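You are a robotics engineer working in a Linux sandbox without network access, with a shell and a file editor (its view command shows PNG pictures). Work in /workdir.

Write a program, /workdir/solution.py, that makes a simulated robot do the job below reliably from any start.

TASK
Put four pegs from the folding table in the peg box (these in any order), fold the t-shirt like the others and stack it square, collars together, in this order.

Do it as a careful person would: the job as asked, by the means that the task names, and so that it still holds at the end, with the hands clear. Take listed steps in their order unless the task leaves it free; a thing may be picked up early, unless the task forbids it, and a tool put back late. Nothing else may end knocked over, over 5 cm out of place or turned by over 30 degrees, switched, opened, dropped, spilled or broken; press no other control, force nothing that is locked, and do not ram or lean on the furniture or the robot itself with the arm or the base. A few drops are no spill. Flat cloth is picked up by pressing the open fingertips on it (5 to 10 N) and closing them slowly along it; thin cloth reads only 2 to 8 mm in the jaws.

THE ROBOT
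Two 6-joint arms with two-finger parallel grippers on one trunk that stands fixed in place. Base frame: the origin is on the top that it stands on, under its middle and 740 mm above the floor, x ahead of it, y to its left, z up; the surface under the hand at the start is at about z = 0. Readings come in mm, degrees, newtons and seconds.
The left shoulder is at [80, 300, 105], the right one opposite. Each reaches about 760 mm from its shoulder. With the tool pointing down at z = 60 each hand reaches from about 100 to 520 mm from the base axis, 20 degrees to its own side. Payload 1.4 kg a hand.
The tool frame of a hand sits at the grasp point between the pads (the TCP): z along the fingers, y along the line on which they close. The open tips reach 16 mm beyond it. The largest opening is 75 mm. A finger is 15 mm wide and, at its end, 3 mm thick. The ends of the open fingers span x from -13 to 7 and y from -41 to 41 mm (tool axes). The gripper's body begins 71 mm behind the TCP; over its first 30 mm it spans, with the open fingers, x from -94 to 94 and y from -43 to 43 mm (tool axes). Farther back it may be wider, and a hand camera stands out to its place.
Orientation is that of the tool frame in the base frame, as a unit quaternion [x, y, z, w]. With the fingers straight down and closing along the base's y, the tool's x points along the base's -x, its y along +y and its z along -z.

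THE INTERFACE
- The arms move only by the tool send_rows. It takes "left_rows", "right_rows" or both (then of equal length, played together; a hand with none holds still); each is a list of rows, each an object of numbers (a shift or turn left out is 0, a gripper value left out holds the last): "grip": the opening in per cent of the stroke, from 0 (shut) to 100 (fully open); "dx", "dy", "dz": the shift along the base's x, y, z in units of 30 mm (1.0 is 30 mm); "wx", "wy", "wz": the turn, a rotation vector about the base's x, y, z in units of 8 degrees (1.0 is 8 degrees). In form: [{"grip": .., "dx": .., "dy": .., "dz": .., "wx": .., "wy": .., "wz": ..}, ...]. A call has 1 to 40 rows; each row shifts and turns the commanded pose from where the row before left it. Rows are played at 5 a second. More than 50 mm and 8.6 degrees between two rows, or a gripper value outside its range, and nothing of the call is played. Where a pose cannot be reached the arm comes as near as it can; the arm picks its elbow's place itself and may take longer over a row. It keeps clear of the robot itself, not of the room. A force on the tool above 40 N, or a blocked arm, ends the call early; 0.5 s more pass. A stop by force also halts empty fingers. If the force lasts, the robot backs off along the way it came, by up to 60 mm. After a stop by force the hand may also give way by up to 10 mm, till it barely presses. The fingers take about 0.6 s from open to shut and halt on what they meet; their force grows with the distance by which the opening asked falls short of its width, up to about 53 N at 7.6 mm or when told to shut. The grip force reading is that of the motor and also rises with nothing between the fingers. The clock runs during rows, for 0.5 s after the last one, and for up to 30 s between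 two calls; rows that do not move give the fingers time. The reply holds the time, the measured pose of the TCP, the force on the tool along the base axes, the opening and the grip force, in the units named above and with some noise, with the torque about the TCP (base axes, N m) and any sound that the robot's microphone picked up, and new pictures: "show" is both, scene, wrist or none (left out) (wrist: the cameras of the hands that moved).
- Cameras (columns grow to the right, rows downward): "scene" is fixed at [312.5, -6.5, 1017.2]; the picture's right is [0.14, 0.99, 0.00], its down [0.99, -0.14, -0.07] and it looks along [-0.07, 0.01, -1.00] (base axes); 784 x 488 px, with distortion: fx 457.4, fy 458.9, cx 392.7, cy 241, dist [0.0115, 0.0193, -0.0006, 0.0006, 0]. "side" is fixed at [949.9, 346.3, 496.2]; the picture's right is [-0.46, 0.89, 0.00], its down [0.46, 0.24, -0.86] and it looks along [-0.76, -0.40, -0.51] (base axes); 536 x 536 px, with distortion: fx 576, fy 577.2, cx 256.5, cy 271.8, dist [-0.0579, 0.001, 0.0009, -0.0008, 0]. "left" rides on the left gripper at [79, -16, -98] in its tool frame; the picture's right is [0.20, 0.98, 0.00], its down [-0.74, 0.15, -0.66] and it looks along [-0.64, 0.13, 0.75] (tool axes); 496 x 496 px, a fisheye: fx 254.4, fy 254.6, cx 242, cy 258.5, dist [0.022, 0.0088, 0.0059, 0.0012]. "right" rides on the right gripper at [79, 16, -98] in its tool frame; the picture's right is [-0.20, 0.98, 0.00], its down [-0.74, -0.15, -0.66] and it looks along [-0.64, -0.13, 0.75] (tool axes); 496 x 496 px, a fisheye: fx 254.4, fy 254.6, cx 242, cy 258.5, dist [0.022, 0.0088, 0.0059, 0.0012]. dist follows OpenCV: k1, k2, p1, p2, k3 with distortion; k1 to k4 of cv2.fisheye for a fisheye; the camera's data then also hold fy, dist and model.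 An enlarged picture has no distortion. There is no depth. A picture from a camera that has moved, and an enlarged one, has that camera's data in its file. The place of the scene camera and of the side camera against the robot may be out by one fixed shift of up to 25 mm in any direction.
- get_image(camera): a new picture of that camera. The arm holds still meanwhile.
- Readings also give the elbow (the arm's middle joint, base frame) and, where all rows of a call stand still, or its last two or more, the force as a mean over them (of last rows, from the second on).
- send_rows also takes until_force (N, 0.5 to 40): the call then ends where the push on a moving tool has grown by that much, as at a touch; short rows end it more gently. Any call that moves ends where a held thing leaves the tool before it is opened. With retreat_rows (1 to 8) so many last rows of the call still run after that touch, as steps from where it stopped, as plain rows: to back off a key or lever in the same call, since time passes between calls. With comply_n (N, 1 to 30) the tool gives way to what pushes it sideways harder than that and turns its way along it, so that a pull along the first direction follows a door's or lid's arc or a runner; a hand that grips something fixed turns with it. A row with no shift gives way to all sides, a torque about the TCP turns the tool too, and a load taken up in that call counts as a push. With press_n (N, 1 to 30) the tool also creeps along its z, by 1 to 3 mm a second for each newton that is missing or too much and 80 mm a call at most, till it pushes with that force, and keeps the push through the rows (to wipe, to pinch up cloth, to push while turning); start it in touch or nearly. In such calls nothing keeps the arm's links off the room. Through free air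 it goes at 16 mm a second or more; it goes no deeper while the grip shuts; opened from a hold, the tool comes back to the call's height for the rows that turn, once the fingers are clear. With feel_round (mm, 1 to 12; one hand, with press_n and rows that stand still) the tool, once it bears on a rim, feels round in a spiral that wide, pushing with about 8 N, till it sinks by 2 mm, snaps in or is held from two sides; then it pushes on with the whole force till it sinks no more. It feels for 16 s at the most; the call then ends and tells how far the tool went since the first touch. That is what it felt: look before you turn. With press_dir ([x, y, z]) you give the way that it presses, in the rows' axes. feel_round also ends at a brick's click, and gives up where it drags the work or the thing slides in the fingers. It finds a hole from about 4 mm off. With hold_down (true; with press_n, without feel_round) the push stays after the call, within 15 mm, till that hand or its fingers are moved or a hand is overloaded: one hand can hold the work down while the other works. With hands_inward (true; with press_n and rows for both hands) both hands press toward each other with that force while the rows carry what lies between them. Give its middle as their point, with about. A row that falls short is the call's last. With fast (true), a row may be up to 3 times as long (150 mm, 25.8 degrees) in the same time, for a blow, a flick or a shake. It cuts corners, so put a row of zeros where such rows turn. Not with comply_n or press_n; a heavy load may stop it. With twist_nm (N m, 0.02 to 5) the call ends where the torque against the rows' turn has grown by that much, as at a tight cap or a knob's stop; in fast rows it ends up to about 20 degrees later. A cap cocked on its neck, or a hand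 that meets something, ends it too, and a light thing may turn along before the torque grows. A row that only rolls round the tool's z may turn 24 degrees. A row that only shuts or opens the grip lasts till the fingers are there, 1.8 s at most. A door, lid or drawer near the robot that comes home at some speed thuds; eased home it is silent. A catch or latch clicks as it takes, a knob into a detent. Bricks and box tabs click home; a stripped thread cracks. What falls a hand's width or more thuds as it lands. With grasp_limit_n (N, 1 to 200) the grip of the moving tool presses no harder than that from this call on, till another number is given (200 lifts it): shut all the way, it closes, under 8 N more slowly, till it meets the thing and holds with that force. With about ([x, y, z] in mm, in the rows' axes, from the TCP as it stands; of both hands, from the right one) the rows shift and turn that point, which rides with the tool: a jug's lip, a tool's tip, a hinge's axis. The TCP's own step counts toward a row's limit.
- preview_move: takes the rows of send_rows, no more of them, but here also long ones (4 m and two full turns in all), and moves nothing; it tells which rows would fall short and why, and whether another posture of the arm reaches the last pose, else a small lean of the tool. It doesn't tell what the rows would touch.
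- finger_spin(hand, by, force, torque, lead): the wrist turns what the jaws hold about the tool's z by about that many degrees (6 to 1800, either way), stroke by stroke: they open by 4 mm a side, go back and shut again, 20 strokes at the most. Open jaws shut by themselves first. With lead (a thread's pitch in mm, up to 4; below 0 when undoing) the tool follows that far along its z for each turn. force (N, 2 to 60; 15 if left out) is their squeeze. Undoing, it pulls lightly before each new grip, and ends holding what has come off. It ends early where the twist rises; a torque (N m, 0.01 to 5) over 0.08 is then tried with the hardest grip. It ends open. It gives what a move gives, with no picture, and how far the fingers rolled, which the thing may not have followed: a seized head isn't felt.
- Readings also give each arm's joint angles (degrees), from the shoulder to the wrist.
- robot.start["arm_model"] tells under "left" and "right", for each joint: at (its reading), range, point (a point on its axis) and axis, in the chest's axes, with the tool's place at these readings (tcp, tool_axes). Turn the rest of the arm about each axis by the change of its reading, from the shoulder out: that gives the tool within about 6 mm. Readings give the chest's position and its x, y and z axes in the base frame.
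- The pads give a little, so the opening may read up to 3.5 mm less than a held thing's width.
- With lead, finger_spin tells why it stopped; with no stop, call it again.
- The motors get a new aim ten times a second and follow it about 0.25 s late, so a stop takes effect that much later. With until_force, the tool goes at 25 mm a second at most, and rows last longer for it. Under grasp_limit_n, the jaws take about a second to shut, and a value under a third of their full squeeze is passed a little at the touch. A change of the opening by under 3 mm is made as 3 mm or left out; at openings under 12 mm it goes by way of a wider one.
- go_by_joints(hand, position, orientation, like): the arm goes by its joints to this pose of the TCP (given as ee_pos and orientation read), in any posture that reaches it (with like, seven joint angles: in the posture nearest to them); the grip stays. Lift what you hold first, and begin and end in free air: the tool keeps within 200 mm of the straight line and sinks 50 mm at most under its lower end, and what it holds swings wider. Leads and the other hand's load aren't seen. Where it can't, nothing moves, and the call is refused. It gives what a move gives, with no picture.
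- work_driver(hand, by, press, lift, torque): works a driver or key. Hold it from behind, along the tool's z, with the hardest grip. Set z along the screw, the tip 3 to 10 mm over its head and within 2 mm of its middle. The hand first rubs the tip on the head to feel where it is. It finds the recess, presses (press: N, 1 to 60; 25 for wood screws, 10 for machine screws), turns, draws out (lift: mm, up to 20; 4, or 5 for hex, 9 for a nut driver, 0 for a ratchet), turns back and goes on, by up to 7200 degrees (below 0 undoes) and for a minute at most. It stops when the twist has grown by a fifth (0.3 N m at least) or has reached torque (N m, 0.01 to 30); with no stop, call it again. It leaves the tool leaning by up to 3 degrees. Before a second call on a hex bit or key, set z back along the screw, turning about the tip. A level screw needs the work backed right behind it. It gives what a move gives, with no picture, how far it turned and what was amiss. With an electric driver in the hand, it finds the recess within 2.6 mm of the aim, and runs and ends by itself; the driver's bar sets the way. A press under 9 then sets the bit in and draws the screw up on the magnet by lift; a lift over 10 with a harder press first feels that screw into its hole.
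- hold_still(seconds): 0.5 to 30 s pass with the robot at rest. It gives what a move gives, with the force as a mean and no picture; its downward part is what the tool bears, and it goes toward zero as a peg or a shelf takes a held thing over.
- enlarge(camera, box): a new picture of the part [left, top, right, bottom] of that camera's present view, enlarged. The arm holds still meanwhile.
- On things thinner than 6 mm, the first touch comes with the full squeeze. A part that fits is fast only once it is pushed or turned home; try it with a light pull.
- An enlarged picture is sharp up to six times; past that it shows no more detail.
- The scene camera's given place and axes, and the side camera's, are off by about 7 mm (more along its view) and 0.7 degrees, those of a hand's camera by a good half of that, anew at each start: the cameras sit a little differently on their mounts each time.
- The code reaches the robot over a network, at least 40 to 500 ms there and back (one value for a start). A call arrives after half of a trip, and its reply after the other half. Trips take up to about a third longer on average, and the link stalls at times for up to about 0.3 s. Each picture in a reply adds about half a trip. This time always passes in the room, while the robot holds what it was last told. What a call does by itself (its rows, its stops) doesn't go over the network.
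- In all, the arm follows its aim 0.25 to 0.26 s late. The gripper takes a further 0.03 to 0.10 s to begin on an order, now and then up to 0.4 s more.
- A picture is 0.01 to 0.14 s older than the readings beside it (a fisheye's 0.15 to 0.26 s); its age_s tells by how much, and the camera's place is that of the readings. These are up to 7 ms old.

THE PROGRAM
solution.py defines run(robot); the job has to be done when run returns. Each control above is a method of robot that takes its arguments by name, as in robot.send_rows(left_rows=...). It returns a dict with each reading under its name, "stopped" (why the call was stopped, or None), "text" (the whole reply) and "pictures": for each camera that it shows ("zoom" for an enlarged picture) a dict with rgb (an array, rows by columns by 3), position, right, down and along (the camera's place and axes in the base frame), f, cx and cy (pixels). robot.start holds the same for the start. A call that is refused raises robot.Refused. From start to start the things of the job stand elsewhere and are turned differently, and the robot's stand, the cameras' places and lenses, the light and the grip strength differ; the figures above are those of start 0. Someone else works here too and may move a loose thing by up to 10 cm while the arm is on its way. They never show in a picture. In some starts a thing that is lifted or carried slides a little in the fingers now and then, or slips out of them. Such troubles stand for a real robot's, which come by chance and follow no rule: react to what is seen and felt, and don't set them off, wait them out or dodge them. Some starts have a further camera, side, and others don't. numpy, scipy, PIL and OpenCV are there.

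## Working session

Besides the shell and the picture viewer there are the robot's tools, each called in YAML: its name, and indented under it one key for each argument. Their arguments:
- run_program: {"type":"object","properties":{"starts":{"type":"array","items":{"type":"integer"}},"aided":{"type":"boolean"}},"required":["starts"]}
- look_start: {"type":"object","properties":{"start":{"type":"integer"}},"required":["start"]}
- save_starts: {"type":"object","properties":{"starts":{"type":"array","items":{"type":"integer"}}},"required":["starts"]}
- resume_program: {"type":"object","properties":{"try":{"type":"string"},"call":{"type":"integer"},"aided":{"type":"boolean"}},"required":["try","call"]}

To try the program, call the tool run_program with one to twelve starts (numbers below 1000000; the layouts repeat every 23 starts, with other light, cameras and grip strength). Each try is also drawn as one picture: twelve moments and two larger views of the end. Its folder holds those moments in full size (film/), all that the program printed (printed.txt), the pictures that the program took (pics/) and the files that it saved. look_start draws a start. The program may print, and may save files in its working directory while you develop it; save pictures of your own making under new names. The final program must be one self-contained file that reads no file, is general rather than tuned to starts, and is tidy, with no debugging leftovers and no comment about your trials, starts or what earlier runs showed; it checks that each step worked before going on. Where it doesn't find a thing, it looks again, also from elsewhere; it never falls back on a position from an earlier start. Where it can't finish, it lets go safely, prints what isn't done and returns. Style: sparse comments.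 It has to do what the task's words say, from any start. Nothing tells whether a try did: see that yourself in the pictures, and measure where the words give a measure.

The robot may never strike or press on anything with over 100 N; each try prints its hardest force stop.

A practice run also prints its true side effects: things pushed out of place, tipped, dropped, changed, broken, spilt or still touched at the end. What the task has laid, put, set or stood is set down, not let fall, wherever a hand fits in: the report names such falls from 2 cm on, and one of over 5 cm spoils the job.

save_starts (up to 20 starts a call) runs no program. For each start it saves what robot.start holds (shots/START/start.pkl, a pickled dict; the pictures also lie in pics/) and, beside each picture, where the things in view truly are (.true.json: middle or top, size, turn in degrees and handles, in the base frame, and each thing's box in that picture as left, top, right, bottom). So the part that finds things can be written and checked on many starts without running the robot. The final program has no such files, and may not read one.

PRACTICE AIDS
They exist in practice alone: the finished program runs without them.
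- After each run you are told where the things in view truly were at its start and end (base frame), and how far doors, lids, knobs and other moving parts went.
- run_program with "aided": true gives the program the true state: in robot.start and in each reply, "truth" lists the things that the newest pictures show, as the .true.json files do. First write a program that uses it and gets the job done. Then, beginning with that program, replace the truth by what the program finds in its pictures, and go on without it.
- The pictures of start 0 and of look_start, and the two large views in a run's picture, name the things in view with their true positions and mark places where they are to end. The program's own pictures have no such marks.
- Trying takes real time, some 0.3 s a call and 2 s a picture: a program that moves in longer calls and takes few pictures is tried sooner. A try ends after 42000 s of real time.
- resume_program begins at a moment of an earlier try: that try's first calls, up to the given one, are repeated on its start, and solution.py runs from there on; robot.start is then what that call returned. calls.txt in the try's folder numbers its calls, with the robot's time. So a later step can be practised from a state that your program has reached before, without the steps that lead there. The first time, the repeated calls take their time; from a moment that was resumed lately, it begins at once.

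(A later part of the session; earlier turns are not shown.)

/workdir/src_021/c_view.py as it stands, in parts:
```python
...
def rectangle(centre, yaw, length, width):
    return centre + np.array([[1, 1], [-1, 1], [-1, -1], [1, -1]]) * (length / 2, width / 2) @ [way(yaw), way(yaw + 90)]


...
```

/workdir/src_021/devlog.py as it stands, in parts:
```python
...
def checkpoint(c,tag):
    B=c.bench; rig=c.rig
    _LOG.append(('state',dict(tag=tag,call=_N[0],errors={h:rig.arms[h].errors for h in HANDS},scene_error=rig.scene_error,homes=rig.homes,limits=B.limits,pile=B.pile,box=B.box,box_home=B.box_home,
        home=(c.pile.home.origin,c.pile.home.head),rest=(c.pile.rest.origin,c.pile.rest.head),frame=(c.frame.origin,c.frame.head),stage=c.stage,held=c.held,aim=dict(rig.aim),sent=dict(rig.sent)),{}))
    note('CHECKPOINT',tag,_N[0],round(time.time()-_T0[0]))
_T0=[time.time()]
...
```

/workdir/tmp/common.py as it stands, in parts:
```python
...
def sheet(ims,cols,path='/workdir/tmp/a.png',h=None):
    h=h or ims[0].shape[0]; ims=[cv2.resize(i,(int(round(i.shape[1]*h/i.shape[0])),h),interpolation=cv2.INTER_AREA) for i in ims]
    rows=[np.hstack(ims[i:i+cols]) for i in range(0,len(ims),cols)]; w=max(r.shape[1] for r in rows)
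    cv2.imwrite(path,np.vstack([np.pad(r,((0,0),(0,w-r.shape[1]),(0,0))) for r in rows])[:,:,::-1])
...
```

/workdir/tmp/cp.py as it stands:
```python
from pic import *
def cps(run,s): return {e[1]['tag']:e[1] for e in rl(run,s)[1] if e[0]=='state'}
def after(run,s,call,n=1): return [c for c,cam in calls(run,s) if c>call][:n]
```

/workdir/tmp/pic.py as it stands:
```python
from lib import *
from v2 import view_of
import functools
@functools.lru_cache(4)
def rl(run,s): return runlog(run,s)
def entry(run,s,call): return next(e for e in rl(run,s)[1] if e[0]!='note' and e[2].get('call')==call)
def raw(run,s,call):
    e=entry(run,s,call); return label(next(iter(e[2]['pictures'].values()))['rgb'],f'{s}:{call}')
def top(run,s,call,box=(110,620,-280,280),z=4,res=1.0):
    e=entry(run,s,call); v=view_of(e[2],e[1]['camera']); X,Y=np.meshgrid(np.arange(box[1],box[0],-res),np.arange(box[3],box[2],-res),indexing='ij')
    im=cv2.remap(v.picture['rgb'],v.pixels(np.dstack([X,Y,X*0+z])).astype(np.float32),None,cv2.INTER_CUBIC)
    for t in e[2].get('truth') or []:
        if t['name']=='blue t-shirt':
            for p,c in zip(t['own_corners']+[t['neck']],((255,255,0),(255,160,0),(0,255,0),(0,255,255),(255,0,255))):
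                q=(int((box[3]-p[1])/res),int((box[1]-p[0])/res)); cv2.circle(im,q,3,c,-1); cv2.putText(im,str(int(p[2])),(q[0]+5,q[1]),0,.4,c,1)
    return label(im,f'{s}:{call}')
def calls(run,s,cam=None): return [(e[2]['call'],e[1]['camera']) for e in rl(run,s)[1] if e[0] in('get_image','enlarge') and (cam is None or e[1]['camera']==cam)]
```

run_program:
  starts: [117,120,124,125,126,127,130,131,132,134,135,137]
  aided: true

```text
start 117: the program ran to its end; ended at 773 s after 309 calls; force stops 0; side effects: none; picture: runs/021_start117/film.png
truly, at the start (base frame, mm): peg middle [596.0, 15.0, 8.0], turned -105.0 degrees; peg box inside top [157.0, -148.0, 5.0], turned 161.0 degrees; peg middle [453.0, -97.0, 8.0], turned 24.0 degrees; peg middle [353.0, -66.0, 8.0], turned 59.0 degrees; peg middle [515.0, -178.0, 8.0], turned 97.0 degrees; blue t-shirt middle [387.0, 179.0, 32.0], its own corners (two of the hem, then the upper outer ends) [[401.0, 193.0, 21.0], [380.0, 191.0, 1.0], [391.0, 116.0, 1.0], [327.0, 268.0, 7.0]], the middle of its top edge [328.0, 160.0, 1.0], 19% lying open; folded yellow t-shirt middle [491.0, 451.0, 31.0], turned 87.0 degrees; folded red t-shirt middle [482.0, 463.0, 10.0], turned 84.0 degrees; peg box middle [157.0, -148.0, 20.0], turned 161.0 degrees
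truly, at the end (base frame, mm): peg middle [146.0, -163.0, 13.0], turned -20.0 degrees; peg box inside top [158.0, -145.0, 5.0], turned 160.0 degrees; peg middle [162.0, -124.0, 13.0], turned -14.0 degrees; peg middle [137.0, -136.0, 29.0], turned 27.0 degrees; peg middle [183.0, -154.0, 24.0], turned -170.0 degrees; blue t-shirt middle [534.0, 452.0, 56.0], its own corners (two of the hem, then the upper outer ends) [[446.0, 412.0, 45.0], [464.0, 519.0, 49.0], [553.0, 519.0, 61.0], [507.0, 468.0, 54.0]], the middle of its top edge [408.0, 433.0, 43.0], 30% lying open
Done.

start 120: the program ran to its end; ended at 729 s after 365 calls; force stops 0; side effects: none; picture: runs/021_start120/film.png
truly, at the start (base frame, mm): peg middle [302.0, -5.0, 8.0], turned -169.0 degrees; peg box inside top [544.0, -144.0, 5.0], turned 160.0 degrees; peg middle [138.0, -190.0, 8.0], turned 138.0 degrees; peg middle [201.0, 66.0, 8.0], turned 107.0 degrees; peg middle [354.0, -173.0, 8.0], turned -58.0 degrees; blue t-shirt middle [414.0, 150.0, 32.0], its own corners (two of the hem, then the upper outer ends) [[433.0, 151.0, 21.0], [416.0, 165.0, 1.0], [373.0, 102.0, 1.0], [430.0, 256.0, 7.0]], the middle of its top edge [357.0, 177.0, 1.0], 20% lying open; folded yellow t-shirt middle [424.0, 407.0, 31.0], turned 108.0 degrees; folded red t-shirt middle [411.0, 407.0, 10.0], turned 106.0 degrees; peg box middle [544.0, -144.0, 20.0], turned 160.0 degrees
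truly, at the end (base frame, mm): peg middle [538.0, -161.0, 13.0], turned -22.0 degrees; peg box inside top [548.0, -137.0, 6.0], turned 158.0 degrees; peg middle [551.0, -120.0, 14.0], turned -20.0 degrees; peg middle [533.0, -129.0, 30.0], turned -149.0 degrees; peg middle [559.0, -148.0, 29.0], turned 40.0 degrees; blue t-shirt middle [615.0, -54.0, -14.0], its own corners (two of the hem, then the upper outer ends) [[556.0, -57.0, 7.0], [444.0, 91.0, 15.0], [598.0, -56.0, 22.0], [667.0, -99.0, -19.0]], the middle of its top edge [713.0, -102.0, -149.0], 29% lying open; folded yellow t-shirt middle [424.0, 407.0, 31.0], turned 108.0 degrees; folded red t-shirt middle [411.0, 407.0, 10.0], turned 106.0 degrees
Not done: t-shirt (time)

start 124: the program ran to its end; ended at 748 s after 309 calls; force stops 0; side effects: none; picture: runs/021_start124/film.png
truly, at the start (base frame, mm): peg middle [525.0, 157.0, 8.0], turned 69.0 degrees; peg box inside top [507.0, -87.0, 5.0], turned 109.0 degrees; peg middle [133.0, 139.0, 8.0], turned 97.0 degrees; peg middle [319.0, -63.0, 8.0], turned -124.0 degrees; peg middle [293.0, -223.0, 8.0], turned 59.0 degrees; blue t-shirt middle [333.0, 111.0, 32.0], its own corners (two of the hem, then the upper outer ends) [[352.0, 112.0, 21.0], [335.0, 125.0, 1.0], [291.0, 64.0, 1.0], [351.0, 217.0, 7.0]], the middle of its top edge [276.0, 139.0, 1.0], 19% lying open; folded yellow t-shirt middle [408.0, 436.0, 31.0], turned 102.0 degrees; folded red t-shirt middle [395.0, 435.0, 10.0], turned 99.0 degrees; peg box middle [507.0, -87.0, 20.0], turned 109.0 degrees
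truly, at the end (base frame, mm): peg middle [496.0, -91.0, 13.0], turned -70.0 degrees; peg box inside top [510.0, -85.0, 5.0], turned 109.0 degrees; peg middle [540.0, -77.0, 13.0], turned 110.0 degrees; peg middle [512.0, -66.0, 29.0], turned -26.0 degrees; peg middle [519.0, -94.0, 29.0], turned -25.0 degrees; blue t-shirt middle [441.0, 441.0, 54.0], its own corners (two of the hem, then the upper outer ends) [[362.0, 409.0, 49.0], [359.0, 496.0, 52.0], [430.0, 454.0, 54.0], [378.0, 437.0, 57.0]], the middle of its top edge [321.0, 424.0, 43.0], 31% lying open; folded yellow t-shirt middle [423.0, 434.0, 31.0], turned 99.0 degrees; folded red t-shirt middle [409.0, 427.0, 10.0], turned 96.0 degrees
Not done: t-shirt (the t-shirt does not lie square on the pile)

start 125: the program ran to its end; ended at 926 s after 384 calls; force stops 0; side effects: none; picture: runs/021_start125/film.png
truly, at the start (base frame, mm): peg middle [106.0, 19.0, 8.0], turned 172.0 degrees; peg box inside top [266.0, 156.0, 5.0], turned 75.0 degrees; peg middle [524.0, -296.0, 8.0], turned -22.0 degrees; peg middle [170.0, -230.0, 8.0], turned 175.0 degrees; peg middle [276.0, -232.0, 8.0], turned -116.0 degrees; blue t-shirt middle [452.0, -53.0, 32.0], its own corners (two of the hem, then the upper outer ends) [[454.0, -72.0, 21.0], [467.0, -55.0, 1.0], [403.0, -14.0, 1.0], [559.0, -66.0, 7.0]], the middle of its top edge [477.0, 5.0, 1.0], 20% lying open; peg box middle [266.0, 156.0, 20.0], turned 75.0 degrees; folded yellow t-shirt middle [706.0, -101.0, 31.0], turned -12.0 degrees; folded red t-shirt middle [719.0, -93.0, 10.0], turned -15.0 degrees
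truly, at the end (base frame, mm): peg middle [232.0, 157.0, 13.0], turned -107.0 degrees; peg box inside top [254.0, 149.0, 5.0], turned 75.0 degrees; peg middle [273.0, 143.0, 13.0], turned -111.0 degrees; peg middle [253.0, 170.0, 29.0], turned -57.0 degrees; peg middle [245.0, 137.0, 29.0], turned 122.0 degrees; blue t-shirt middle [704.0, -129.0, 54.0], its own corners (two of the hem, then the upper outer ends) [[761.0, -45.0, 56.0], [787.0, -50.0, 55.0], [692.0, -121.0, 68.0], [731.0, -121.0, 51.0]], the middle of its top edge [740.0, -31.0, 54.0], 28% lying open
Done.

start 126: the program ran to its end; ended at 299 s after 143 calls; force stops 0; side effects: none; picture: runs/021_start126/film.png
truly, at the start (base frame, mm): peg middle [513.0, -254.0, 8.0], turned 125.0 degrees; peg box inside top [275.0, -20.0, 5.0], turned 93.0 degrees; peg middle [390.0, 167.0, 8.0], turned -151.0 degrees; peg middle [142.0, 140.0, 8.0], turned -156.0 degrees; peg middle [181.0, -95.0, 8.0], turned -81.0 degrees; blue t-shirt middle [458.0, -80.0, 32.0], its own corners (two of the hem, then the upper outer ends) [[472.0, -94.0, 21.0], [470.0, -72.0, 1.0], [395.0, -84.0, 1.0], [547.0, -20.0, 7.0]], the middle of its top edge [439.0, -21.0, 1.0], 19% lying open; peg box middle [275.0, -20.0, 20.0], turned 93.0 degrees; folded yellow t-shirt middle [691.0, -65.0, 31.0], turned -14.0 degrees; folded red t-shirt middle [702.0, -57.0, 10.0], turned -17.0 degrees
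truly, at the end (base frame, mm): peg middle [252.0, -22.0, 13.0], turned -90.0 degrees; peg box inside top [269.0, -18.0, 5.0], turned 93.0 degrees; peg middle [289.0, -20.0, 13.0], turned -88.0 degrees; peg middle [274.0, -9.0, 29.0], turned 141.0 degrees; peg middle [274.0, -40.0, 29.0], turned 142.0 degrees; blue t-shirt middle [458.0, -80.0, 32.0], its own corners (two of the hem, then the upper outer ends) [[472.0, -94.0, 21.0], [470.0, -72.0, 1.0], [395.0, -84.0, 1.0], [547.0, -20.0, 7.0]], the middle of its top edge [439.0, -21.0, 1.0], 19% lying open
Not done: t-shirt (the pile was lost from sight)

start 127: the program ran to its end; ended at 752 s after 366 calls; force stops 1, the hardest at 40 N; side effects: none; picture: runs/021_start127/film.png
truly, at the start (base frame, mm): peg middle [321.0, 15.0, 8.0], turned -94.0 degrees; peg box inside top [518.0, -111.0, 5.0], turned 93.0 degrees; peg middle [214.0, 220.0, 8.0], turned 75.0 degrees; peg middle [255.0, -169.0, 8.0], turned 54.0 degrees; peg middle [287.0, -91.0, 8.0], turned 13.0 degrees; blue t-shirt middle [464.0, 139.0, 32.0], its own corners (two of the hem, then the upper outer ends) [[479.0, 152.0, 21.0], [457.0, 151.0, 1.0], [462.0, 76.0, 1.0], [412.0, 232.0, 7.0]], the middle of its top edge [403.0, 125.0, 1.0], 20% lying open; folded yellow t-shirt middle [460.0, 422.0, 31.0], turned 92.0 degrees; folded red t-shirt middle [448.0, 428.0, 10.0], turned 90.0 degrees; peg box middle [518.0, -111.0, 20.0], turned 93.0 degrees
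truly, at the end (base frame, mm): peg middle [488.0, -103.0, 13.0], turned 94.0 degrees; peg box inside top [515.0, -108.0, 5.0], turned 93.0 degrees; peg middle [522.0, -100.0, 13.0], turned 100.0 degrees; peg middle [534.0, -75.0, 31.0], turned -71.0 degrees; peg middle [509.0, -121.0, 29.0], turned -29.0 degrees; blue t-shirt middle [499.0, 423.0, 53.0], its own corners (two of the hem, then the upper outer ends) [[433.0, 371.0, 51.0], [432.0, 443.0, 52.0], [450.0, 391.0, 59.0], [467.0, 437.0, 53.0]], the middle of its top edge [375.0, 408.0, 44.0], 30% lying open; folded red t-shirt middle [446.0, 415.0, 10.0], turned 95.0 degrees; folded yellow t-shirt middle [468.0, 415.0, 31.0], turned 98.0 degrees
Not done: t-shirt (the t-shirt does not lie square on the pile)

start 130: the program ran to its end; ended at 907 s after 388 calls; force stops 0; side effects: none; picture: runs/021_start130/film.png
truly, at the start (base frame, mm): peg middle [349.0, -60.0, 8.0], turned 10.0 degrees; peg box inside top [269.0, -238.0, 5.0], turned -51.0 degrees; peg middle [557.0, -88.0, 8.0], turned 25.0 degrees; peg middle [574.0, -258.0, 8.0], turned 125.0 degrees; peg middle [277.0, 1.0, 8.0], turned 9.0 degrees; blue t-shirt middle [380.0, 209.0, 32.0], its own corners (two of the hem, then the upper outer ends) [[392.0, 224.0, 21.0], [371.0, 220.0, 1.0], [388.0, 146.0, 1.0], [314.0, 293.0, 7.0]], the middle of its top edge [321.0, 186.0, 1.0], 20% lying open; folded yellow t-shirt middle [430.0, 443.0, 31.0], turned 105.0 degrees; peg box middle [269.0, -238.0, 20.0], turned -51.0 degrees; folded red t-shirt middle [416.0, 442.0, 10.0], turned 103.0 degrees
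truly, at the end (base frame, mm): peg middle [257.0, -252.0, 13.0], turned -49.0 degrees; peg box inside top [271.0, -236.0, 5.0], turned -51.0 degrees; peg middle [286.0, -224.0, 13.0], turned -50.0 degrees; peg middle [262.0, -224.0, 29.0], turned 180.0 degrees; peg middle [281.0, -250.0, 29.0], turned -2.0 degrees; blue t-shirt middle [471.0, 467.0, 54.0], its own corners (two of the hem, then the upper outer ends) [[408.0, 405.0, 52.0], [389.0, 446.0, 52.0], [440.0, 417.0, 59.0], [439.0, 481.0, 50.0]], the middle of its top edge [364.0, 418.0, 43.0], 28% lying open; folded yellow t-shirt middle [449.0, 458.0, 31.0], turned 113.0 degrees; folded red t-shirt middle [438.0, 455.0, 10.0], turned 109.0 degrees; peg box middle [271.0, -236.0, 20.0], turned -51.0 degrees
Done.

start 131: the program ran to its end; ended at 727 s after 307 calls; force stops 0; side effects: none; picture: runs/021_start131/film.png
truly, at the start (base frame, mm): peg middle [182.0, 4.0, 8.0], turned -160.0 degrees; peg box inside top [457.0, -190.0, 5.0], turned 34.0 degrees; peg middle [261.0, -131.0, 8.0], turned -151.0 degrees; peg middle [593.0, 81.0, 8.0], turned 111.0 degrees; peg middle [432.0, -64.0, 8.0], turned 28.0 degrees; blue t-shirt middle [456.0, 170.0, 32.0], its own corners (two of the hem, then the upper outer ends) [[472.0, 182.0, 21.0], [450.0, 183.0, 1.0], [451.0, 107.0, 1.0], [409.0, 267.0, 7.0]], the middle of its top edge [395.0, 160.0, 1.0], 20% lying open; folded yellow t-shirt middle [429.0, 423.0, 31.0], turned 96.0 degrees; peg box middle [457.0, -190.0, 20.0], turned 34.0 degrees; folded red t-shirt middle [415.0, 426.0, 10.0], turned 94.0 degrees
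truly, at the end (base frame, mm): peg middle [443.0, -170.0, 13.0], turned 33.0 degrees; peg box inside top [457.0, -186.0, 5.0], turned 33.0 degrees; peg middle [473.0, -201.0, 13.0], turned -147.0 degrees; peg middle [479.0, -178.0, 29.0], turned 96.0 degrees; peg middle [446.0, -195.0, 29.0], turned -98.0 degrees; blue t-shirt middle [448.0, 439.0, 55.0], its own corners (two of the hem, then the upper outer ends) [[360.0, 419.0, 51.0], [364.0, 444.0, 52.0], [439.0, 416.0, 50.0], [439.0, 370.0, 50.0]], the middle of its top edge [331.0, 433.0, 43.0], 26% lying open; folded yellow t-shirt middle [437.0, 435.0, 31.0], turned 93.0 degrees; folded red t-shirt middle [424.0, 434.0, 10.0], turned 90.0 degrees
Done.

start 132: the program ran to its end; ended at 591 s after 266 calls; force stops 0; side effects: none; picture: runs/021_start132/film.png
truly, at the start (base frame, mm): peg middle [137.0, -199.0, 8.0], turned 131.0 degrees; peg box inside top [296.0, -199.0, 5.0], turned 104.0 degrees; peg middle [298.0, 210.0, 8.0], turned -38.0 degrees; peg middle [456.0, -99.0, 8.0], turned 130.0 degrees; peg middle [564.0, -149.0, 8.0], turned -153.0 degrees; blue t-shirt middle [430.0, 157.0, 32.0], its own corners (two of the hem, then the upper outer ends) [[448.0, 165.0, 21.0], [427.0, 171.0, 1.0], [408.0, 98.0, 1.0], [409.0, 262.0, 7.0]], the middle of its top edge [367.0, 163.0, 1.0], 19% lying open; folded yellow t-shirt middle [442.0, 410.0, 31.0], turned 111.0 degrees; folded red t-shirt middle [429.0, 413.0, 10.0], turned 109.0 degrees; peg box middle [296.0, -199.0, 20.0], turned 104.0 degrees
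truly, at the end (base frame, mm): peg middle [281.0, -204.0, 13.0], turned 105.0 degrees; peg box inside top [297.0, -193.0, 5.0], turned 105.0 degrees; peg middle [319.0, -189.0, 13.0], turned 105.0 degrees; peg middle [293.0, -179.0, 29.0], turned 152.0 degrees; peg middle [301.0, -213.0, 29.0], turned -25.0 degrees; blue t-shirt middle [481.0, 425.0, 54.0], its own corners (two of the hem, then the upper outer ends) [[414.0, 378.0, 47.0], [387.0, 443.0, 49.0], [477.0, 403.0, 53.0], [523.0, 395.0, 54.0]], the middle of its top edge [369.0, 365.0, 43.0], 30% lying open; folded yellow t-shirt middle [448.0, 413.0, 31.0], turned 112.0 degrees; folded red t-shirt middle [436.0, 408.0, 10.0], turned 109.0 degrees
Done.

start 134: the program ran to its end; ended at 668 s after 328 calls; force stops 1, the hardest at 40 N; side effects: none; picture: runs/021_start134/film.png
truly, at the start (base frame, mm): peg middle [143.0, -108.0, 8.0], turned 178.0 degrees; peg box inside top [147.0, 118.0, 5.0], turned -162.0 degrees; peg middle [314.0, -187.0, 8.0], turned 67.0 degrees; peg middle [453.0, 156.0, 8.0], turned -123.0 degrees; peg middle [116.0, -190.0, 8.0], turned -109.0 degrees; blue t-shirt middle [460.0, -86.0, 32.0], its own corners (two of the hem, then the upper outer ends) [[474.0, -100.0, 21.0], [472.0, -79.0, 1.0], [397.0, -88.0, 1.0], [550.0, -29.0, 7.0]], the middle of its top edge [443.0, -26.0, 1.0], 20% lying open; peg box middle [147.0, 118.0, 20.0], turned -162.0 degrees; folded yellow t-shirt middle [720.0, -133.0, 31.0], turned 11.0 degrees; folded red t-shirt middle [719.0, -119.0, 10.0], turned 9.0 degrees
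truly, at the end (base frame, mm): peg middle [142.0, 144.0, 13.0], turned -162.0 degrees; peg box inside top [145.0, 120.0, 5.0], turned -162.0 degrees; peg middle [154.0, 102.0, 13.0], turned -162.0 degrees; peg middle [166.0, 124.0, 29.0], turned -110.0 degrees; peg middle [131.0, 120.0, 29.0], turned 67.0 degrees; blue t-shirt middle [722.0, -160.0, 56.0], its own corners (two of the hem, then the upper outer ends) [[692.0, -84.0, 60.0], [730.0, -78.0, 45.0], [693.0, -159.0, 54.0], [700.0, -105.0, 62.0]], the middle of its top edge [714.0, -50.0, 43.0], 27% lying open
Not done: t-shirt (the t-shirt does not lie square on the pile)

start 135: the program ran to its end; ended at 880 s after 371 calls; force stops 3, the hardest at 45 N; side effects: none; picture: runs/021_start135/film.png
truly, at the start (base frame, mm): peg middle [172.0, -129.0, 8.0], turned 119.0 degrees; peg box inside top [385.0, -177.0, 5.0], turned -160.0 degrees; peg middle [151.0, -249.0, 8.0], turned 154.0 degrees; peg middle [436.0, -35.0, 8.0], turned -152.0 degrees; peg middle [481.0, 128.0, 8.0], turned -119.0 degrees; blue t-shirt middle [264.0, 95.0, 32.0], its own corners (two of the hem, then the upper outer ends) [[281.0, 104.0, 21.0], [260.0, 108.0, 1.0], [250.0, 33.0, 1.0], [232.0, 197.0, 7.0]], the middle of its top edge [202.0, 94.0, 1.0], 19% lying open; folded yellow t-shirt middle [363.0, 375.0, 31.0], turned 79.0 degrees; folded red t-shirt middle [355.0, 389.0, 10.0], turned 77.0 degrees; peg box middle [385.0, -177.0, 20.0], turned -160.0 degrees
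truly, at the end (base frame, mm): peg middle [388.0, -191.0, 13.0], turned -162.0 degrees; peg box inside top [384.0, -178.0, 5.0], turned -161.0 degrees; peg middle [381.0, -156.0, 13.0], turned 24.0 degrees; peg middle [371.0, -181.0, 29.0], turned -106.0 degrees; peg middle [401.0, -174.0, 29.0], turned -114.0 degrees; blue t-shirt middle [379.0, 365.0, 56.0], its own corners (two of the hem, then the upper outer ends) [[337.0, 340.0, 43.0], [333.0, 394.0, 50.0], [324.0, 388.0, 43.0], [354.0, 312.0, 68.0]], the middle of its top edge [257.0, 357.0, 48.0], 31% lying open; folded yellow t-shirt middle [344.0, 359.0, 31.0], turned 89.0 degrees; folded red t-shirt middle [334.0, 370.0, 10.0], turned 86.0 degrees
Not done: t-shirt (the t-shirt does not lie square on the pile)

start 137: the program ran to its end; ended at 922 s after 379 calls; force stops 0; side effects: none; picture: runs/021_start137/film.png
truly, at the start (base frame, mm): peg middle [191.0, -172.0, 8.0], turned -173.0 degrees; peg box inside top [352.0, 116.0, 5.0], turned 68.0 degrees; peg middle [428.0, -258.0, 8.0], turned 67.0 degrees; peg middle [146.0, -58.0, 8.0], turned -62.0 degrees; peg middle [240.0, -12.0, 8.0], turned 116.0 degrees; blue t-shirt middle [447.0, -51.0, 32.0], its own corners (two of the hem, then the upper outer ends) [[461.0, -65.0, 21.0], [459.0, -44.0, 1.0], [384.0, -55.0, 1.0], [536.0, 8.0, 7.0]], the middle of its top edge [428.0, 8.0, 1.0], 19% lying open; peg box middle [352.0, 116.0, 20.0], turned 68.0 degrees; folded yellow t-shirt middle [681.0, -71.0, 31.0], turned 29.0 degrees; folded red t-shirt middle [686.0, -59.0, 10.0], turned 26.0 degrees
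truly, at the end (base frame, mm): peg middle [336.0, 124.0, 13.0], turned 67.0 degrees; peg box inside top [351.0, 112.0, 5.0], turned 68.0 degrees; peg middle [370.0, 105.0, 13.0], turned -114.0 degrees; peg middle [363.0, 128.0, 29.0], turned 117.0 degrees; peg middle [361.0, 132.0, 45.0], turned 116.0 degrees; blue t-shirt middle [678.0, -98.0, 55.0], its own corners (two of the hem, then the upper outer ends) [[632.0, -40.0, 52.0], [662.0, -26.0, 51.0], [628.0, -94.0, 64.0], [704.0, -38.0, 53.0]], the middle of its top edge [598.0, -14.0, 43.0], 27% lying open
Done.
```

```bash
cd /workdir; for s in 137 120 125 130 117 132 126 131 124 134 127 135; do echo "== $s $(grep ^RAMP runs/021_start$s/log.txt)"; grep -E "^(packet|on pile|showing|SPOILT|spoilt|FAILED|END|CHECKPOINT (pa|sl|fi)|laid|TRUTH on)" runs/021_start$s/log.txt | uniq | sed -E 's/^(packet) \[\[[^]]*\], \S+ (\[[^]]*\] \S+ \S+).*/pk \2/; s/CHECKPOINT/CP/; s/([0-9]{2})\.[0-9]+/\1/g; s/.(left|right).: //g; s/.blue t-shi., |.folded yel., |.folded red., |, None//g; s/TRUTH on pile/T/' | cut -c1-110 | uniq| tr '\n' ';'; echo; done
```

```text
== 137 RAMP 36.0
SPOILT Spoilt('the cloth slipped or the arm was stopped');pk [229, 179] 6.68 0.93;CP packet 254 6852;pk [229, 179] 6.68 0.93;CP slid 319 7312;pk [228, 179] 6.7 0.93;laid 36 {[-4.1, -3.4, 3.6], [-4.3, -0.1, 3.0]};pk [222, 185] 6.45 0.92;showing None;on pile [[475, -19], -7.05] [4.5, -1.2] 0.54 -3.76 8.78;T 335 [[[488, -21, 55]], [[472, -18, 31], 82], [[469, -11, 10], 81]];CP final 354 8058;pk [224, 182] 8.71 0.93;showing None;on pile [[678, -90], -54] [-2.3, -4.2] -0.56 -5.06 7.87;T 365 [[[678, -98, 55]], [[670, -85, 31], 34], [[673, -83, 10], 33]];END 8296;
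== 120 RAMP 36.0
SPOILT Spoilt('the cloth slipped or the arm was stopped');spoilt the cloth slipped or the arm was stopped;FAILED t-shirt , in g;END 8171;
== 125 RAMP 41.0
pk [217, 183] 5.76 0.93;CP packet 228 4967;pk [217, 183] 5.76 0.93;CP slid 283 5466;pk [217, 183] 5.75 0.93;laid 41 {[-6.1, -4.5, 3.4], [-8.9, -0.3, -1.4]};pk [221, 197] 14 0.87;showing None;on pile [[502, 7.9], -8.59] [0.9, 5.7] -6.55 0.68 27;T 305 [[[513, 9.0, 54]], [[503, 7.0, 31], 82], [[498, 9.0, 10], 77]];CP final 360 6870;pk [204, 191] 18 0.86;showing 10;on pile [[709, -126], -112] [-4.8, -2.9] -2.09 3.35 14;T 373 [[[704, -129, 54]], [[704, -119, 31], -22], [[699, -115, 10], -28]];END 7036;
== 130 RAMP 41.0
SPOILT Spoilt('the cloth slipped or the arm was stopped');pk [228, 184] 4.75 0.95;CP packet 249 6897;pk [228, 184] 4.75 0.95;CP slid 292 7167;pk [228, 184] 4.75 0.95;laid 41 {[-6.8, -2.3, 4.9], [-3.0, 2.9, 0.2]};pk [225, 192] 5.17 0.93;showing None;on pile [[498, 34], 8.64] [13, 3.0] 3.05 -5.17 20;T 312 [[[521, 38, 54]], [[498, 36, 31], 98], [[485, 31, 10], 95]];CP final 366 8411;pk [228, 193] 3.15 0.94;showing None;on pile [[445, 458], 25] [16, 0.9] 1.61 -5.58 23;T 377 [[[471, 467, 54]], [[449, 458, 31], 113], [[438, 455, 10], 109]];END 8556;
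== 117 RAMP 46.0
pk [228, 201] 2.37 0.93;CP packet 195 4569;pk [228, 201] 2.37 0.93;CP slid 237 4906;pk [228, 201] 2.69 0.93;laid 46 {[-3.5, -3.4, 4.6], [-4.4, 1.0, 2.9]};pk [231, 206] 7.75 0.9;showing None;on pile [[513, 30], 2.23] [10, 2.9] 1.88 -0.08 19;T 250 [[[538, 34, 56]], [[514, 29, 31], 91], [[504, 33, 10], 88]];CP final 287 6343;pk [230, 211] 7.16 0.89;showing None;on pile [[515, 448], 2.74] [2.3, 8.9] 0.09 5.16 22;T 298 [[[534, 452, 56]], [[510, 446, 31], 89], [[499, 453, 10], 86]];END 6507;
== 132 RAMP 46.0
pk [229, 200] 6.02 0.93;CP packet 183 3580;pk [229, 200] 6.02 0.93;CP slid 206 3760;pk [229, 200] 6.02 0.93;laid 46 {[-3.7, -1.0, 1.2], [-4.2, 3.3, 7.4]};pk [227, 208] 5.28 0.9;showing None;on pile [[518, -5.3], 5.84] [15, -0.8] 0.83 1.71 19;T 219 [[[550, -5.0, 55]], [[514, -6.0, 31], 94], [[501, -9.0, 10], 92]];CP final 250 5005;pk [227, 204] 5.25 0.92;showing None;on pile [[451, 419], 23] [12, -0.4] 0.29 -2.66 15;T 255 [[[481, 425, 54]], [[448, 413, 31], 112], [[436, 408, 10], 109]];END 5123;
== 126 RAMP 36.0
FAILED t-shirt Traceback (most recent call last):;END 1016;
== 131 RAMP 51.0
pk [195, 175] 8.71 0.97;CP packet 214 6034;pk [195, 175] 8.71 0.97;CP slid 246 6277;pk [195, 175] 8.71 0.97;laid 51 {[-5.3, -0.4, 3.3], [-3.8, 6.6, -0.8]};pk [223, 186] 1.5 0.93;showing None;on pile [[497, 34], 9.69] [3.4, 4.1] 0.62 -4.84 6.92;T 259 [[[507, 39, 55]], [[497, 33, 31], 99], [[485, 26, 10], 97]];CP final 291 7055;pk [219, 177] 12 0.89;showing None;on pile [[436, 441], 1.66] [0.2, 6.3] -0.85 -1.31 10;T 296 [[[448, 439, 55]], [[437, 435, 31], 93], [[424, 434, 10], 90]];END 7144;
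== 124 RAMP 56.0
pk [226, 204] 3.75 0.91;CP packet 186 4658;pk [226, 204] 3.75 0.91;CP slid 210 4853;pk [226, 204] 3.74 0.91;laid 56 {[-1.9, -0.6, 2.9], [-4.2, 0.4, -1.1]};pk [227, 212] 3.79 0.91;showing None;on pile [[470, 1.0], -2.71] [9.9, -0.6] -2.34 9.76 21;T 223 [[[490, 1.0, 54]], [[470, -1.0, 31], 86], [[460, 5.0, 10], 84]];CP final 285 6794;pk [221, 139] 43 0.73;showing None;on pile [[427, 443], 11] [8.4, -35] 10 28 77;T 296 [[[441, 441, 54]], [[423, 434, 31], 99], [[409, 427, 10], 96]];FAILED t-shirt Traceback (most recent call last):;END 6963;
== 134 RAMP 56.0
pk [213, 191] 4.26 0.95;CP packet 205 3218;pk [213, 191] 4.26 0.95;CP slid 255 3638;pk [213, 191] 4.29 0.95;laid 56 {[-3.4, -1.9, 3.3], [-5.3, 1.6, 3.4]};pk [217, 198] 4.23 0.91;showing None;on pile [[510, -39], 1.92] [12, 5.1] 0.71 -2.74 16;T 268 [[[530, -39, 56]], [[511, -40, 31], 90], [[503, -34, 10], 87]];CP final 307 4879;pk [209, 195] 15 0.93;showing None;on pile [[717, -138], -72] [12, 2.2] -6.92 0.13 28;T 317 [[[722, -160, 56]], [[716, -139, 31], 14], [[712, -127, 10], 11]];FAILED t-shirt Traceback (most recent call last):;END 5032;
== 127 RAMP 61.0
pk [234, 181] 6.71 0.91;CP packet 199 3962;pk [234, 181] 6.71 0.91;CP slid 225 4150;pk [234, 181] 6.65 0.91;laid 61 {[-2.6, -1.0, 2.6], [-5.6, 5.1, 0.9]};pk [235, 199] 3.55 0.92;showing None;on pile [[484, -13], 7.25] [14, 6.4] -2.79 -4.02 26;T 238 [[[512, -7.0, 54]], [[483, -13, 31], 96], [[470, -18, 10], 93]];CP final 319 6176;pk [232, 195] 3.72 0.94;showing None;on pile [[472, 422], 11] [15, 0.2] -5.35 -5.99 29;T 330 [[[499, 423, 53]], [[468, 415, 31], 98], [[446, 415, 10], 95]];FAILED t-shirt Traceback (most recent call last):;END 6408;
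== 135 RAMP 61.0
SPOILT Spoilt('the cloth slipped or the arm was stopped');pk [234, 194] 6.62 0.95;CP packet 247 7000;pk [234, 194] 6.62 0.95;CP slid 280 7193;pk [234, 194] 6.64 0.95;laid 61 {[-1.4, -1.1, 1.8], [-3.2, -1.1, 4.0]};pk [196, 218] 7.45 0.91;showing None;on pile [[448, 44], 0.51] [-0.7, 9.2] -2.89 10 30;T 293 [[[482, 50, 57]], [[449, 43, 31], 89], [[440, 53, 10], 85]];CP final 349 8343;pk [235, 202] 15 0.92;showing None;on pile [[368, 356], 0.8] [-6.1, 13] -3.32 0.43 28;T 360 [[[379, 365, 56]], [[344, 359, 31], 89], [[334, 370, 10], 86]];FAILED t-shirt Traceback (most recent call last):;END 8492;
```

```bash
cd /workdir/tmp; cat > v21a.py <<'E'
from cp import *
import sys
run=sys.argv[1]; ims=[]
for s in map(int,sys.argv[2:]):
    L=rl(run,s)[1]; row=[]
    for e in L:
        if e[0]=='note' and e[1][0]=='TRUTH' and e[1][1] in('packet','on pile','final'):
            k=e[1][2]; T=e[1][3]; c=[t[1] for t in T if t[0].startswith('blue')][0]
            kk=[q for q,cam in calls(run,s) if q<=k][-1]; box=(c[0]-160,c[0]+160,c[1]-160,c[1]+160)
            im=top(run,s,kk,box,c[2]+2,1.28)
            for t in T:
                if t[0].startswith('folded y') and e[1][1]!='packet':
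                    q=rectangle(np.array(t[1][:2]),t[2]-90,229,189); cv2.polylines(im,[(np.c_[box[3]-q[:,1],box[1]-q[:,0]]/1.28).astype(np.int32)],True,(255,255,255),1)
            row.append(im)
    row=row[-3:]; ims+=row+[ims[0]*0 if ims else row[0]*0]*(3-len(row))
sheet(ims,6)
E
python3 v21a.py 021 137 125 130 117 132 131 124 134 127 135
```

```text
(no output)
```

View /workdir/tmp/a.png

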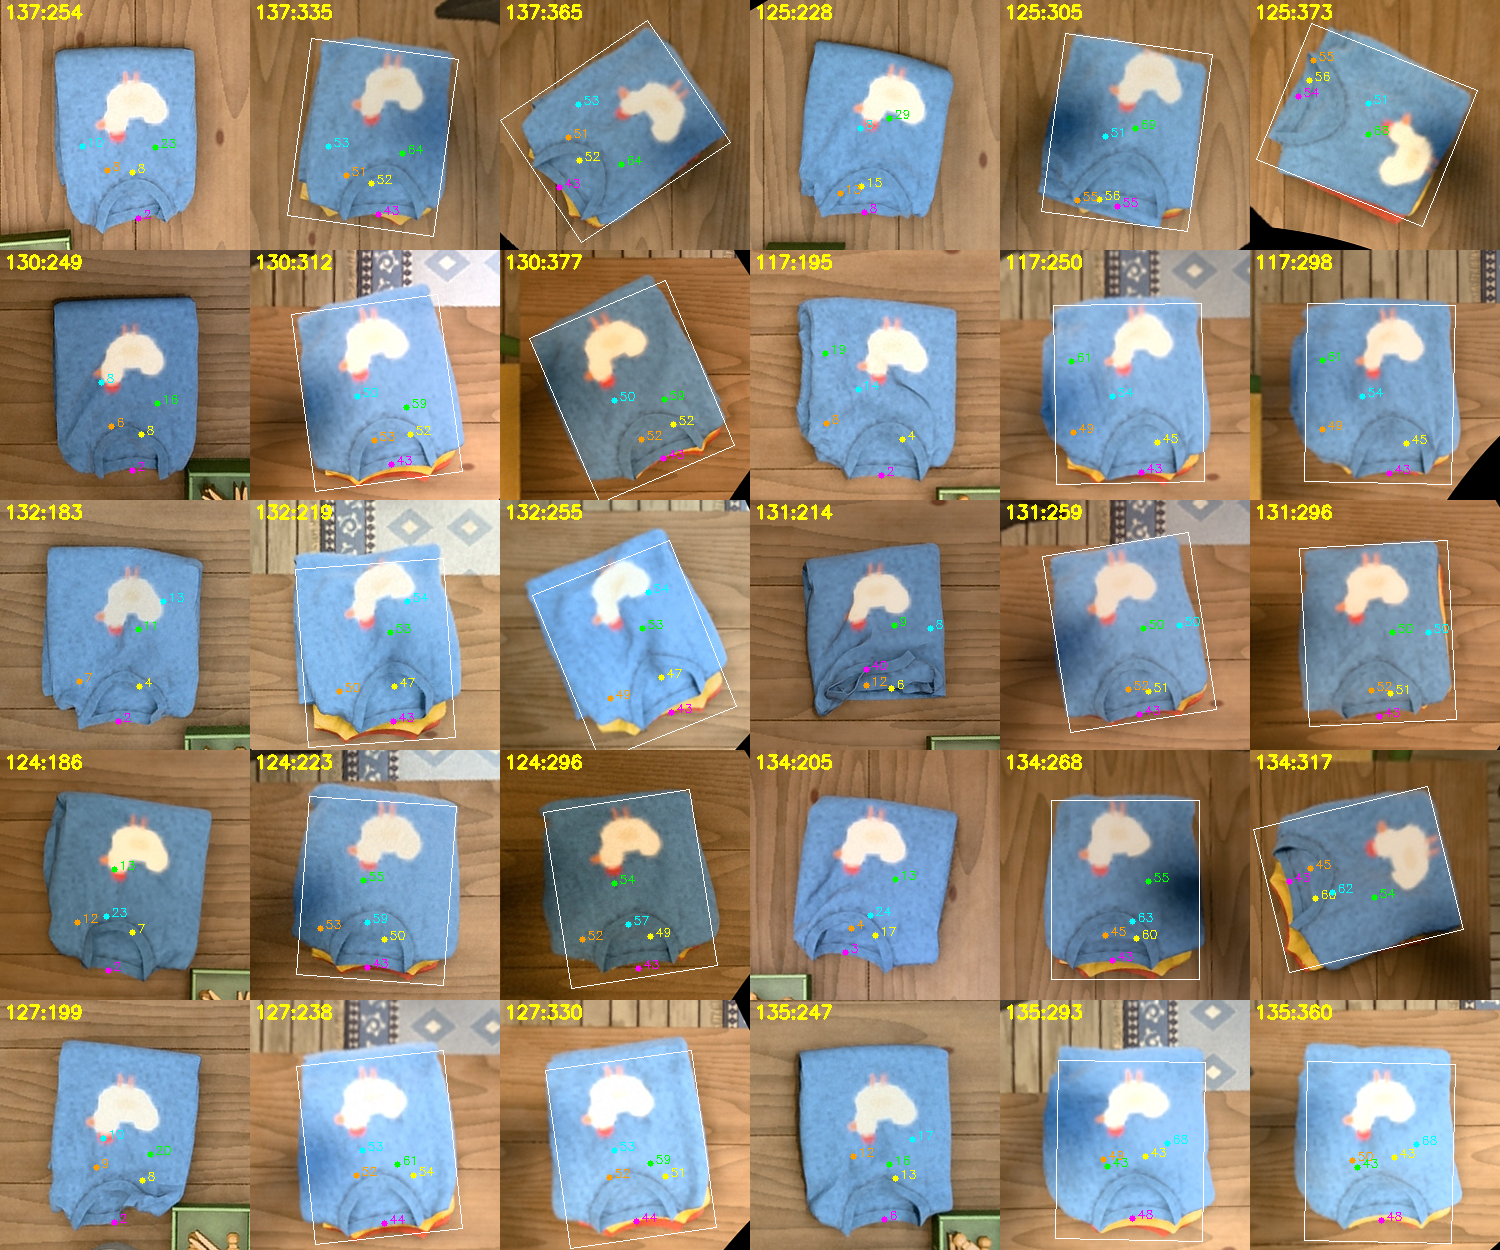

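```bash
cd /workdir; for s in 137 120 130 135; do echo "== $s"; grep -v "# shirt" runs/021_start$s/log.txt | grep -B7 -A1 "^carry failed" | grep -v "preview_move   every\|^lacking\|^try" | cut -c1-260; done; echo; sed -n '/^RAMP/,$p' runs/021_start126/log.txt | grep -v "# shirt" | cut -c1-160 | head -24
```

```text
== 137
  #168 t=410.8 +26s send_rows 5 l[464, 226, 17] w34.6 F[5, -1, 9] r[159, 151, 26] w35.5 F[0, 0, 6]
  #169 t=413.1 +69s send_rows 5 l[463, 217, 17] w2.9 F[-2, 2, 6] r[159, 143, 22] w0.0 F[0, 3, 5]
  #170 t=415.1 +71s send_rows 6 r[161, 151, 26] w40.6 F[0, 3, 10]
  #171 t=416.9 +83s send_rows 5 r[161, 144, 22] w1.5 F[0, 2, 6]
  #172 t=420.5 +124s send_rows 14 l[470, -10, 30] w2.9 F[5, -2, 2] r[161, 51, 33] w0.0 F[-1, -1, 1]
carry failed time: 420.5
left_ee_pos: [468.7, -19.2, 36.4]
== 120
  #217 t=448.3 +21s send_rows 5 l[121, -126, 24] w34.9 F[0, -1, 8] r[441, -226, 17] w34.9 F[5, 1, 9]
  #218 t=450.1 +60s send_rows 5 l[120, -120, 20] w0.0 F[-1, 6, 3] r[441, -216, 18] w3.2 F[-2, -2, 5]
  #219 t=451.9 +83s send_rows 6 l[123, -128, 24] w40.3 F[0, -2, 13]
  #220 t=453.6 +71s send_rows 5 l[120, -123, 21] w1.1 F[1, -2, 6]
  #221 t=457.1 +119s send_rows 14 l[125, -31, 29] w0.0 F[0, 0, 0] r[460, 25, 37] w3.2 F[5, 4, 3]
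carry failed time: 457.1
left_ee_pos: [119.3, -44.2, 33.3]
--
  #281 t=609.6 +30s send_rows 6 l[545, 125, 14] w35.3 F[3, -1, 5] r[542, -144, 20] w34.6 F[-10, -3, 2]
  #282 t=611.7 +46s send_rows 5 l[539, 124, 14] w3.2 F[2, -1, 5] r[536, -144, 18] w0.0 F[2, 0, 5]
  #283 t=613.6 +48s send_rows 6 r[541, -145, 21] w40.7 F[8, 1, 8]
  #284 t=615.2 +37s send_rows 5 r[536, -144, 19] w1.8 F[12, 2, 6]
  #285 t=617.9 +41s send_rows 10 l[421, 136, 460] w3.2 F[-2, 0, -6] r[424, -133, 467] w0.0 F[-5, -2, -9]
carry failed time: 617.9
left_ee_pos: [415.8, 134.0, 471.1]
== 130
  #162 t=380.8 +88s send_rows 6 r[155, 152, 23] w41.4 F[0, 2, 10]
  #163 t=382.7 +89s send_rows 5 r[156, 145, 19] w0.0 F[1, 8, 5]
  #164 t=384.6 +88s send_rows 6 r[158, 152, 24] w47.4 F[0, 4, 10]
  #165 t=386.4 +60s send_rows 5 r[158, 145, 19] w1.6 F[1, 5, 7]
  #166 t=390.1 +115s send_rows 14 l[451, -10, 34] w3.2 F[0, 0, 0] r[154, 54, 29] w0.0 F[-1, 1, 1]
carry failed time: 390.1
left_ee_pos: [453.8, -4.1, 35.6]
== 135
  #168 t=402.1 +83s send_rows 6 r[153, 148, 25] w41.3 F[-2, 3, 9]
  #169 t=403.9 +64s send_rows 5 r[154, 142, 21] w0.2 F[-1, -4, 3]
  #170 t=405.8 +69s send_rows 6 r[154, 148, 25] w46.9 F[0, -1, 8]
  #171 t=407.5 +58s send_rows 5 r[155, 141, 21] w0.9 F[0, 2, 6]
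  #172 t=410.7 +131s send_rows 12 l[491, 11, 31] w3.6 F[-13, 8, -3] r[153, 40, 34] w0.0 F[-1, 0, 2]
carry failed time: 410.7
left_ee_pos: [492.5, 5.4, 36.6]

RAMP 36.0
  #118 t=241.8 +17s send_rows 15 r[111, -590, 205] w21.6 F[0, 2, -2]
  #119 t=None +2s get_image scene 
  #120 t=247.3 +11s send_rows 14 r[572, -91, 308] w0.0 F[4, 2, 3]
  #121 t=None +2s get_image right 
  #122 t=251.6 +11s send_rows 11 r[439, -146, 304] w0.0 F[2, 1, 2]
  #123 t=None +2s get_image right 
  #124 t=256.1 +12s send_rows 11 r[573, -89, 307] w0.0 F[-5, -1, -3]
  #125 t=None +3s get_image right 
  #126 t=260.6 +13s send_rows 11 r[437, -147, 302] w0.0 F[2, 0, 1]
  #127 t=None +3s get_image right 
  #128 t=265.0 +12s send_rows 11 r[572, -91, 306] w0.0 F[1, 0, 1]
  #129 t=None +2s get_image right 
pile at [690.3, -65.8] 78.13 219.53 179.34 [[645.6, -58.3], -103.44]
  #130 t=270.3 +16s send_rows 14 r[118, -591, 205] w0.0 F[0, -2, 2]
  #131 t=274.2 +11s send_rows 15 l[445, 69, 302] w0.0 F[3, -3, 3]
  #132 t=None +2s get_image left 
pile at [669.4, -55.0] 76.8 208.59 171.5 [[645.6, -58.3], -103.44]
FAILED t-shirt Traceback (most recent call last):
  File "solution.py", line 2144, in attempt
    step()
    ~~~~^^
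  File "solution.py", line 2116, in stack
    self.clear_space()
```

```bash
cd /workdir; for s in 120 130 135 137 131 125; do echo "== $s"; sed -n '/CHECKPOINT heap/,/CHECKPOINT packet/p' runs/021_start$s/log.txt | grep -E "^(stage|open|spoilt|SPOILT|CHECKPOINT s|carry|lobe|hem)" | sed -E 's/\.[0-9]+//g; s/^stage //; s/ False//; s/^carry failed.*/CARRY/; s/^(hem \[[0-9]+),.*/\1/;s/CHECKPOINT //' | cut -c1-50 | tr '\n' ';'; echo; done
```

```text
== 120
heap;lobe [410, 258] 29;line;diagonal;hem [25;sleeves;hem [3;hem;open [7, -18, -1] [117, 1] -0;spread 200 2797;CARRY;SPOILT Spoilt('the cloth slipped or the arm was st;rough;line;diagonal;hem [7;sleeves;hem [22;line;diagonal;hem [3;CARRY;spoilt the cloth slipped or the arm was stopped;rough;line;
== 130
heap;lobe [298, 282] 41;line;diagonal;hem [25;sleeves;hem [3;hem;open [10, -0, -3] [140, 8] -1;spread 155 2765;CARRY;SPOILT Spoilt('the cloth slipped or the arm was st;rough;line;diagonal;hem [19;sleeves;hem [3;hem;open [9, -31, 0] [129, 0] 0;spread 219 6158;strip 237 6593;
== 135
heap;lobe [214, 192] 28;line;diagonal;hem [25;sleeves;hem [3;hem;open [11, 1, 8] [126, -2] -0;spread 162 2935;CARRY;SPOILT Spoilt('the cloth slipped or the arm was st;rough;line;diagonal;hem [24;sleeves;hem [3;hem;open [12, 3, 1] [125, -2] 1;spread 221 6266;strip 235 6715;
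== 137
heap;lobe [522, 24] 25;line;diagonal;hem [3;hem;open [6, -26, 0] [139, 8] -0;spread 164 2600;CARRY;SPOILT Spoilt('the cloth slipped or the arm was st;rough;line;diagonal;hem [21;sleeves;hem [5;hem;open [10, -36, -0] [140, 1] 1;spread 224 6026;strip 241 6505;
== 131
heap;lobe [398, 262] 31;line;diagonal;hem [22;sleeves;hem [3;hem;open [16, 43, -2] [132, 8] -2;hem [13;line;diagonal;hem [14;sleeves;hem [3;hem;open [8, -17, -1] [143, -2] 2;spread 186 4714;strip 202 5244;
== 125
heap;lobe [562, -50] 21;line;diagonal;hem [26;sleeves;hem [2;hem;open [8, 11, -3] [149, 14] -6;spread 173 3329;strip 212 4511;
```

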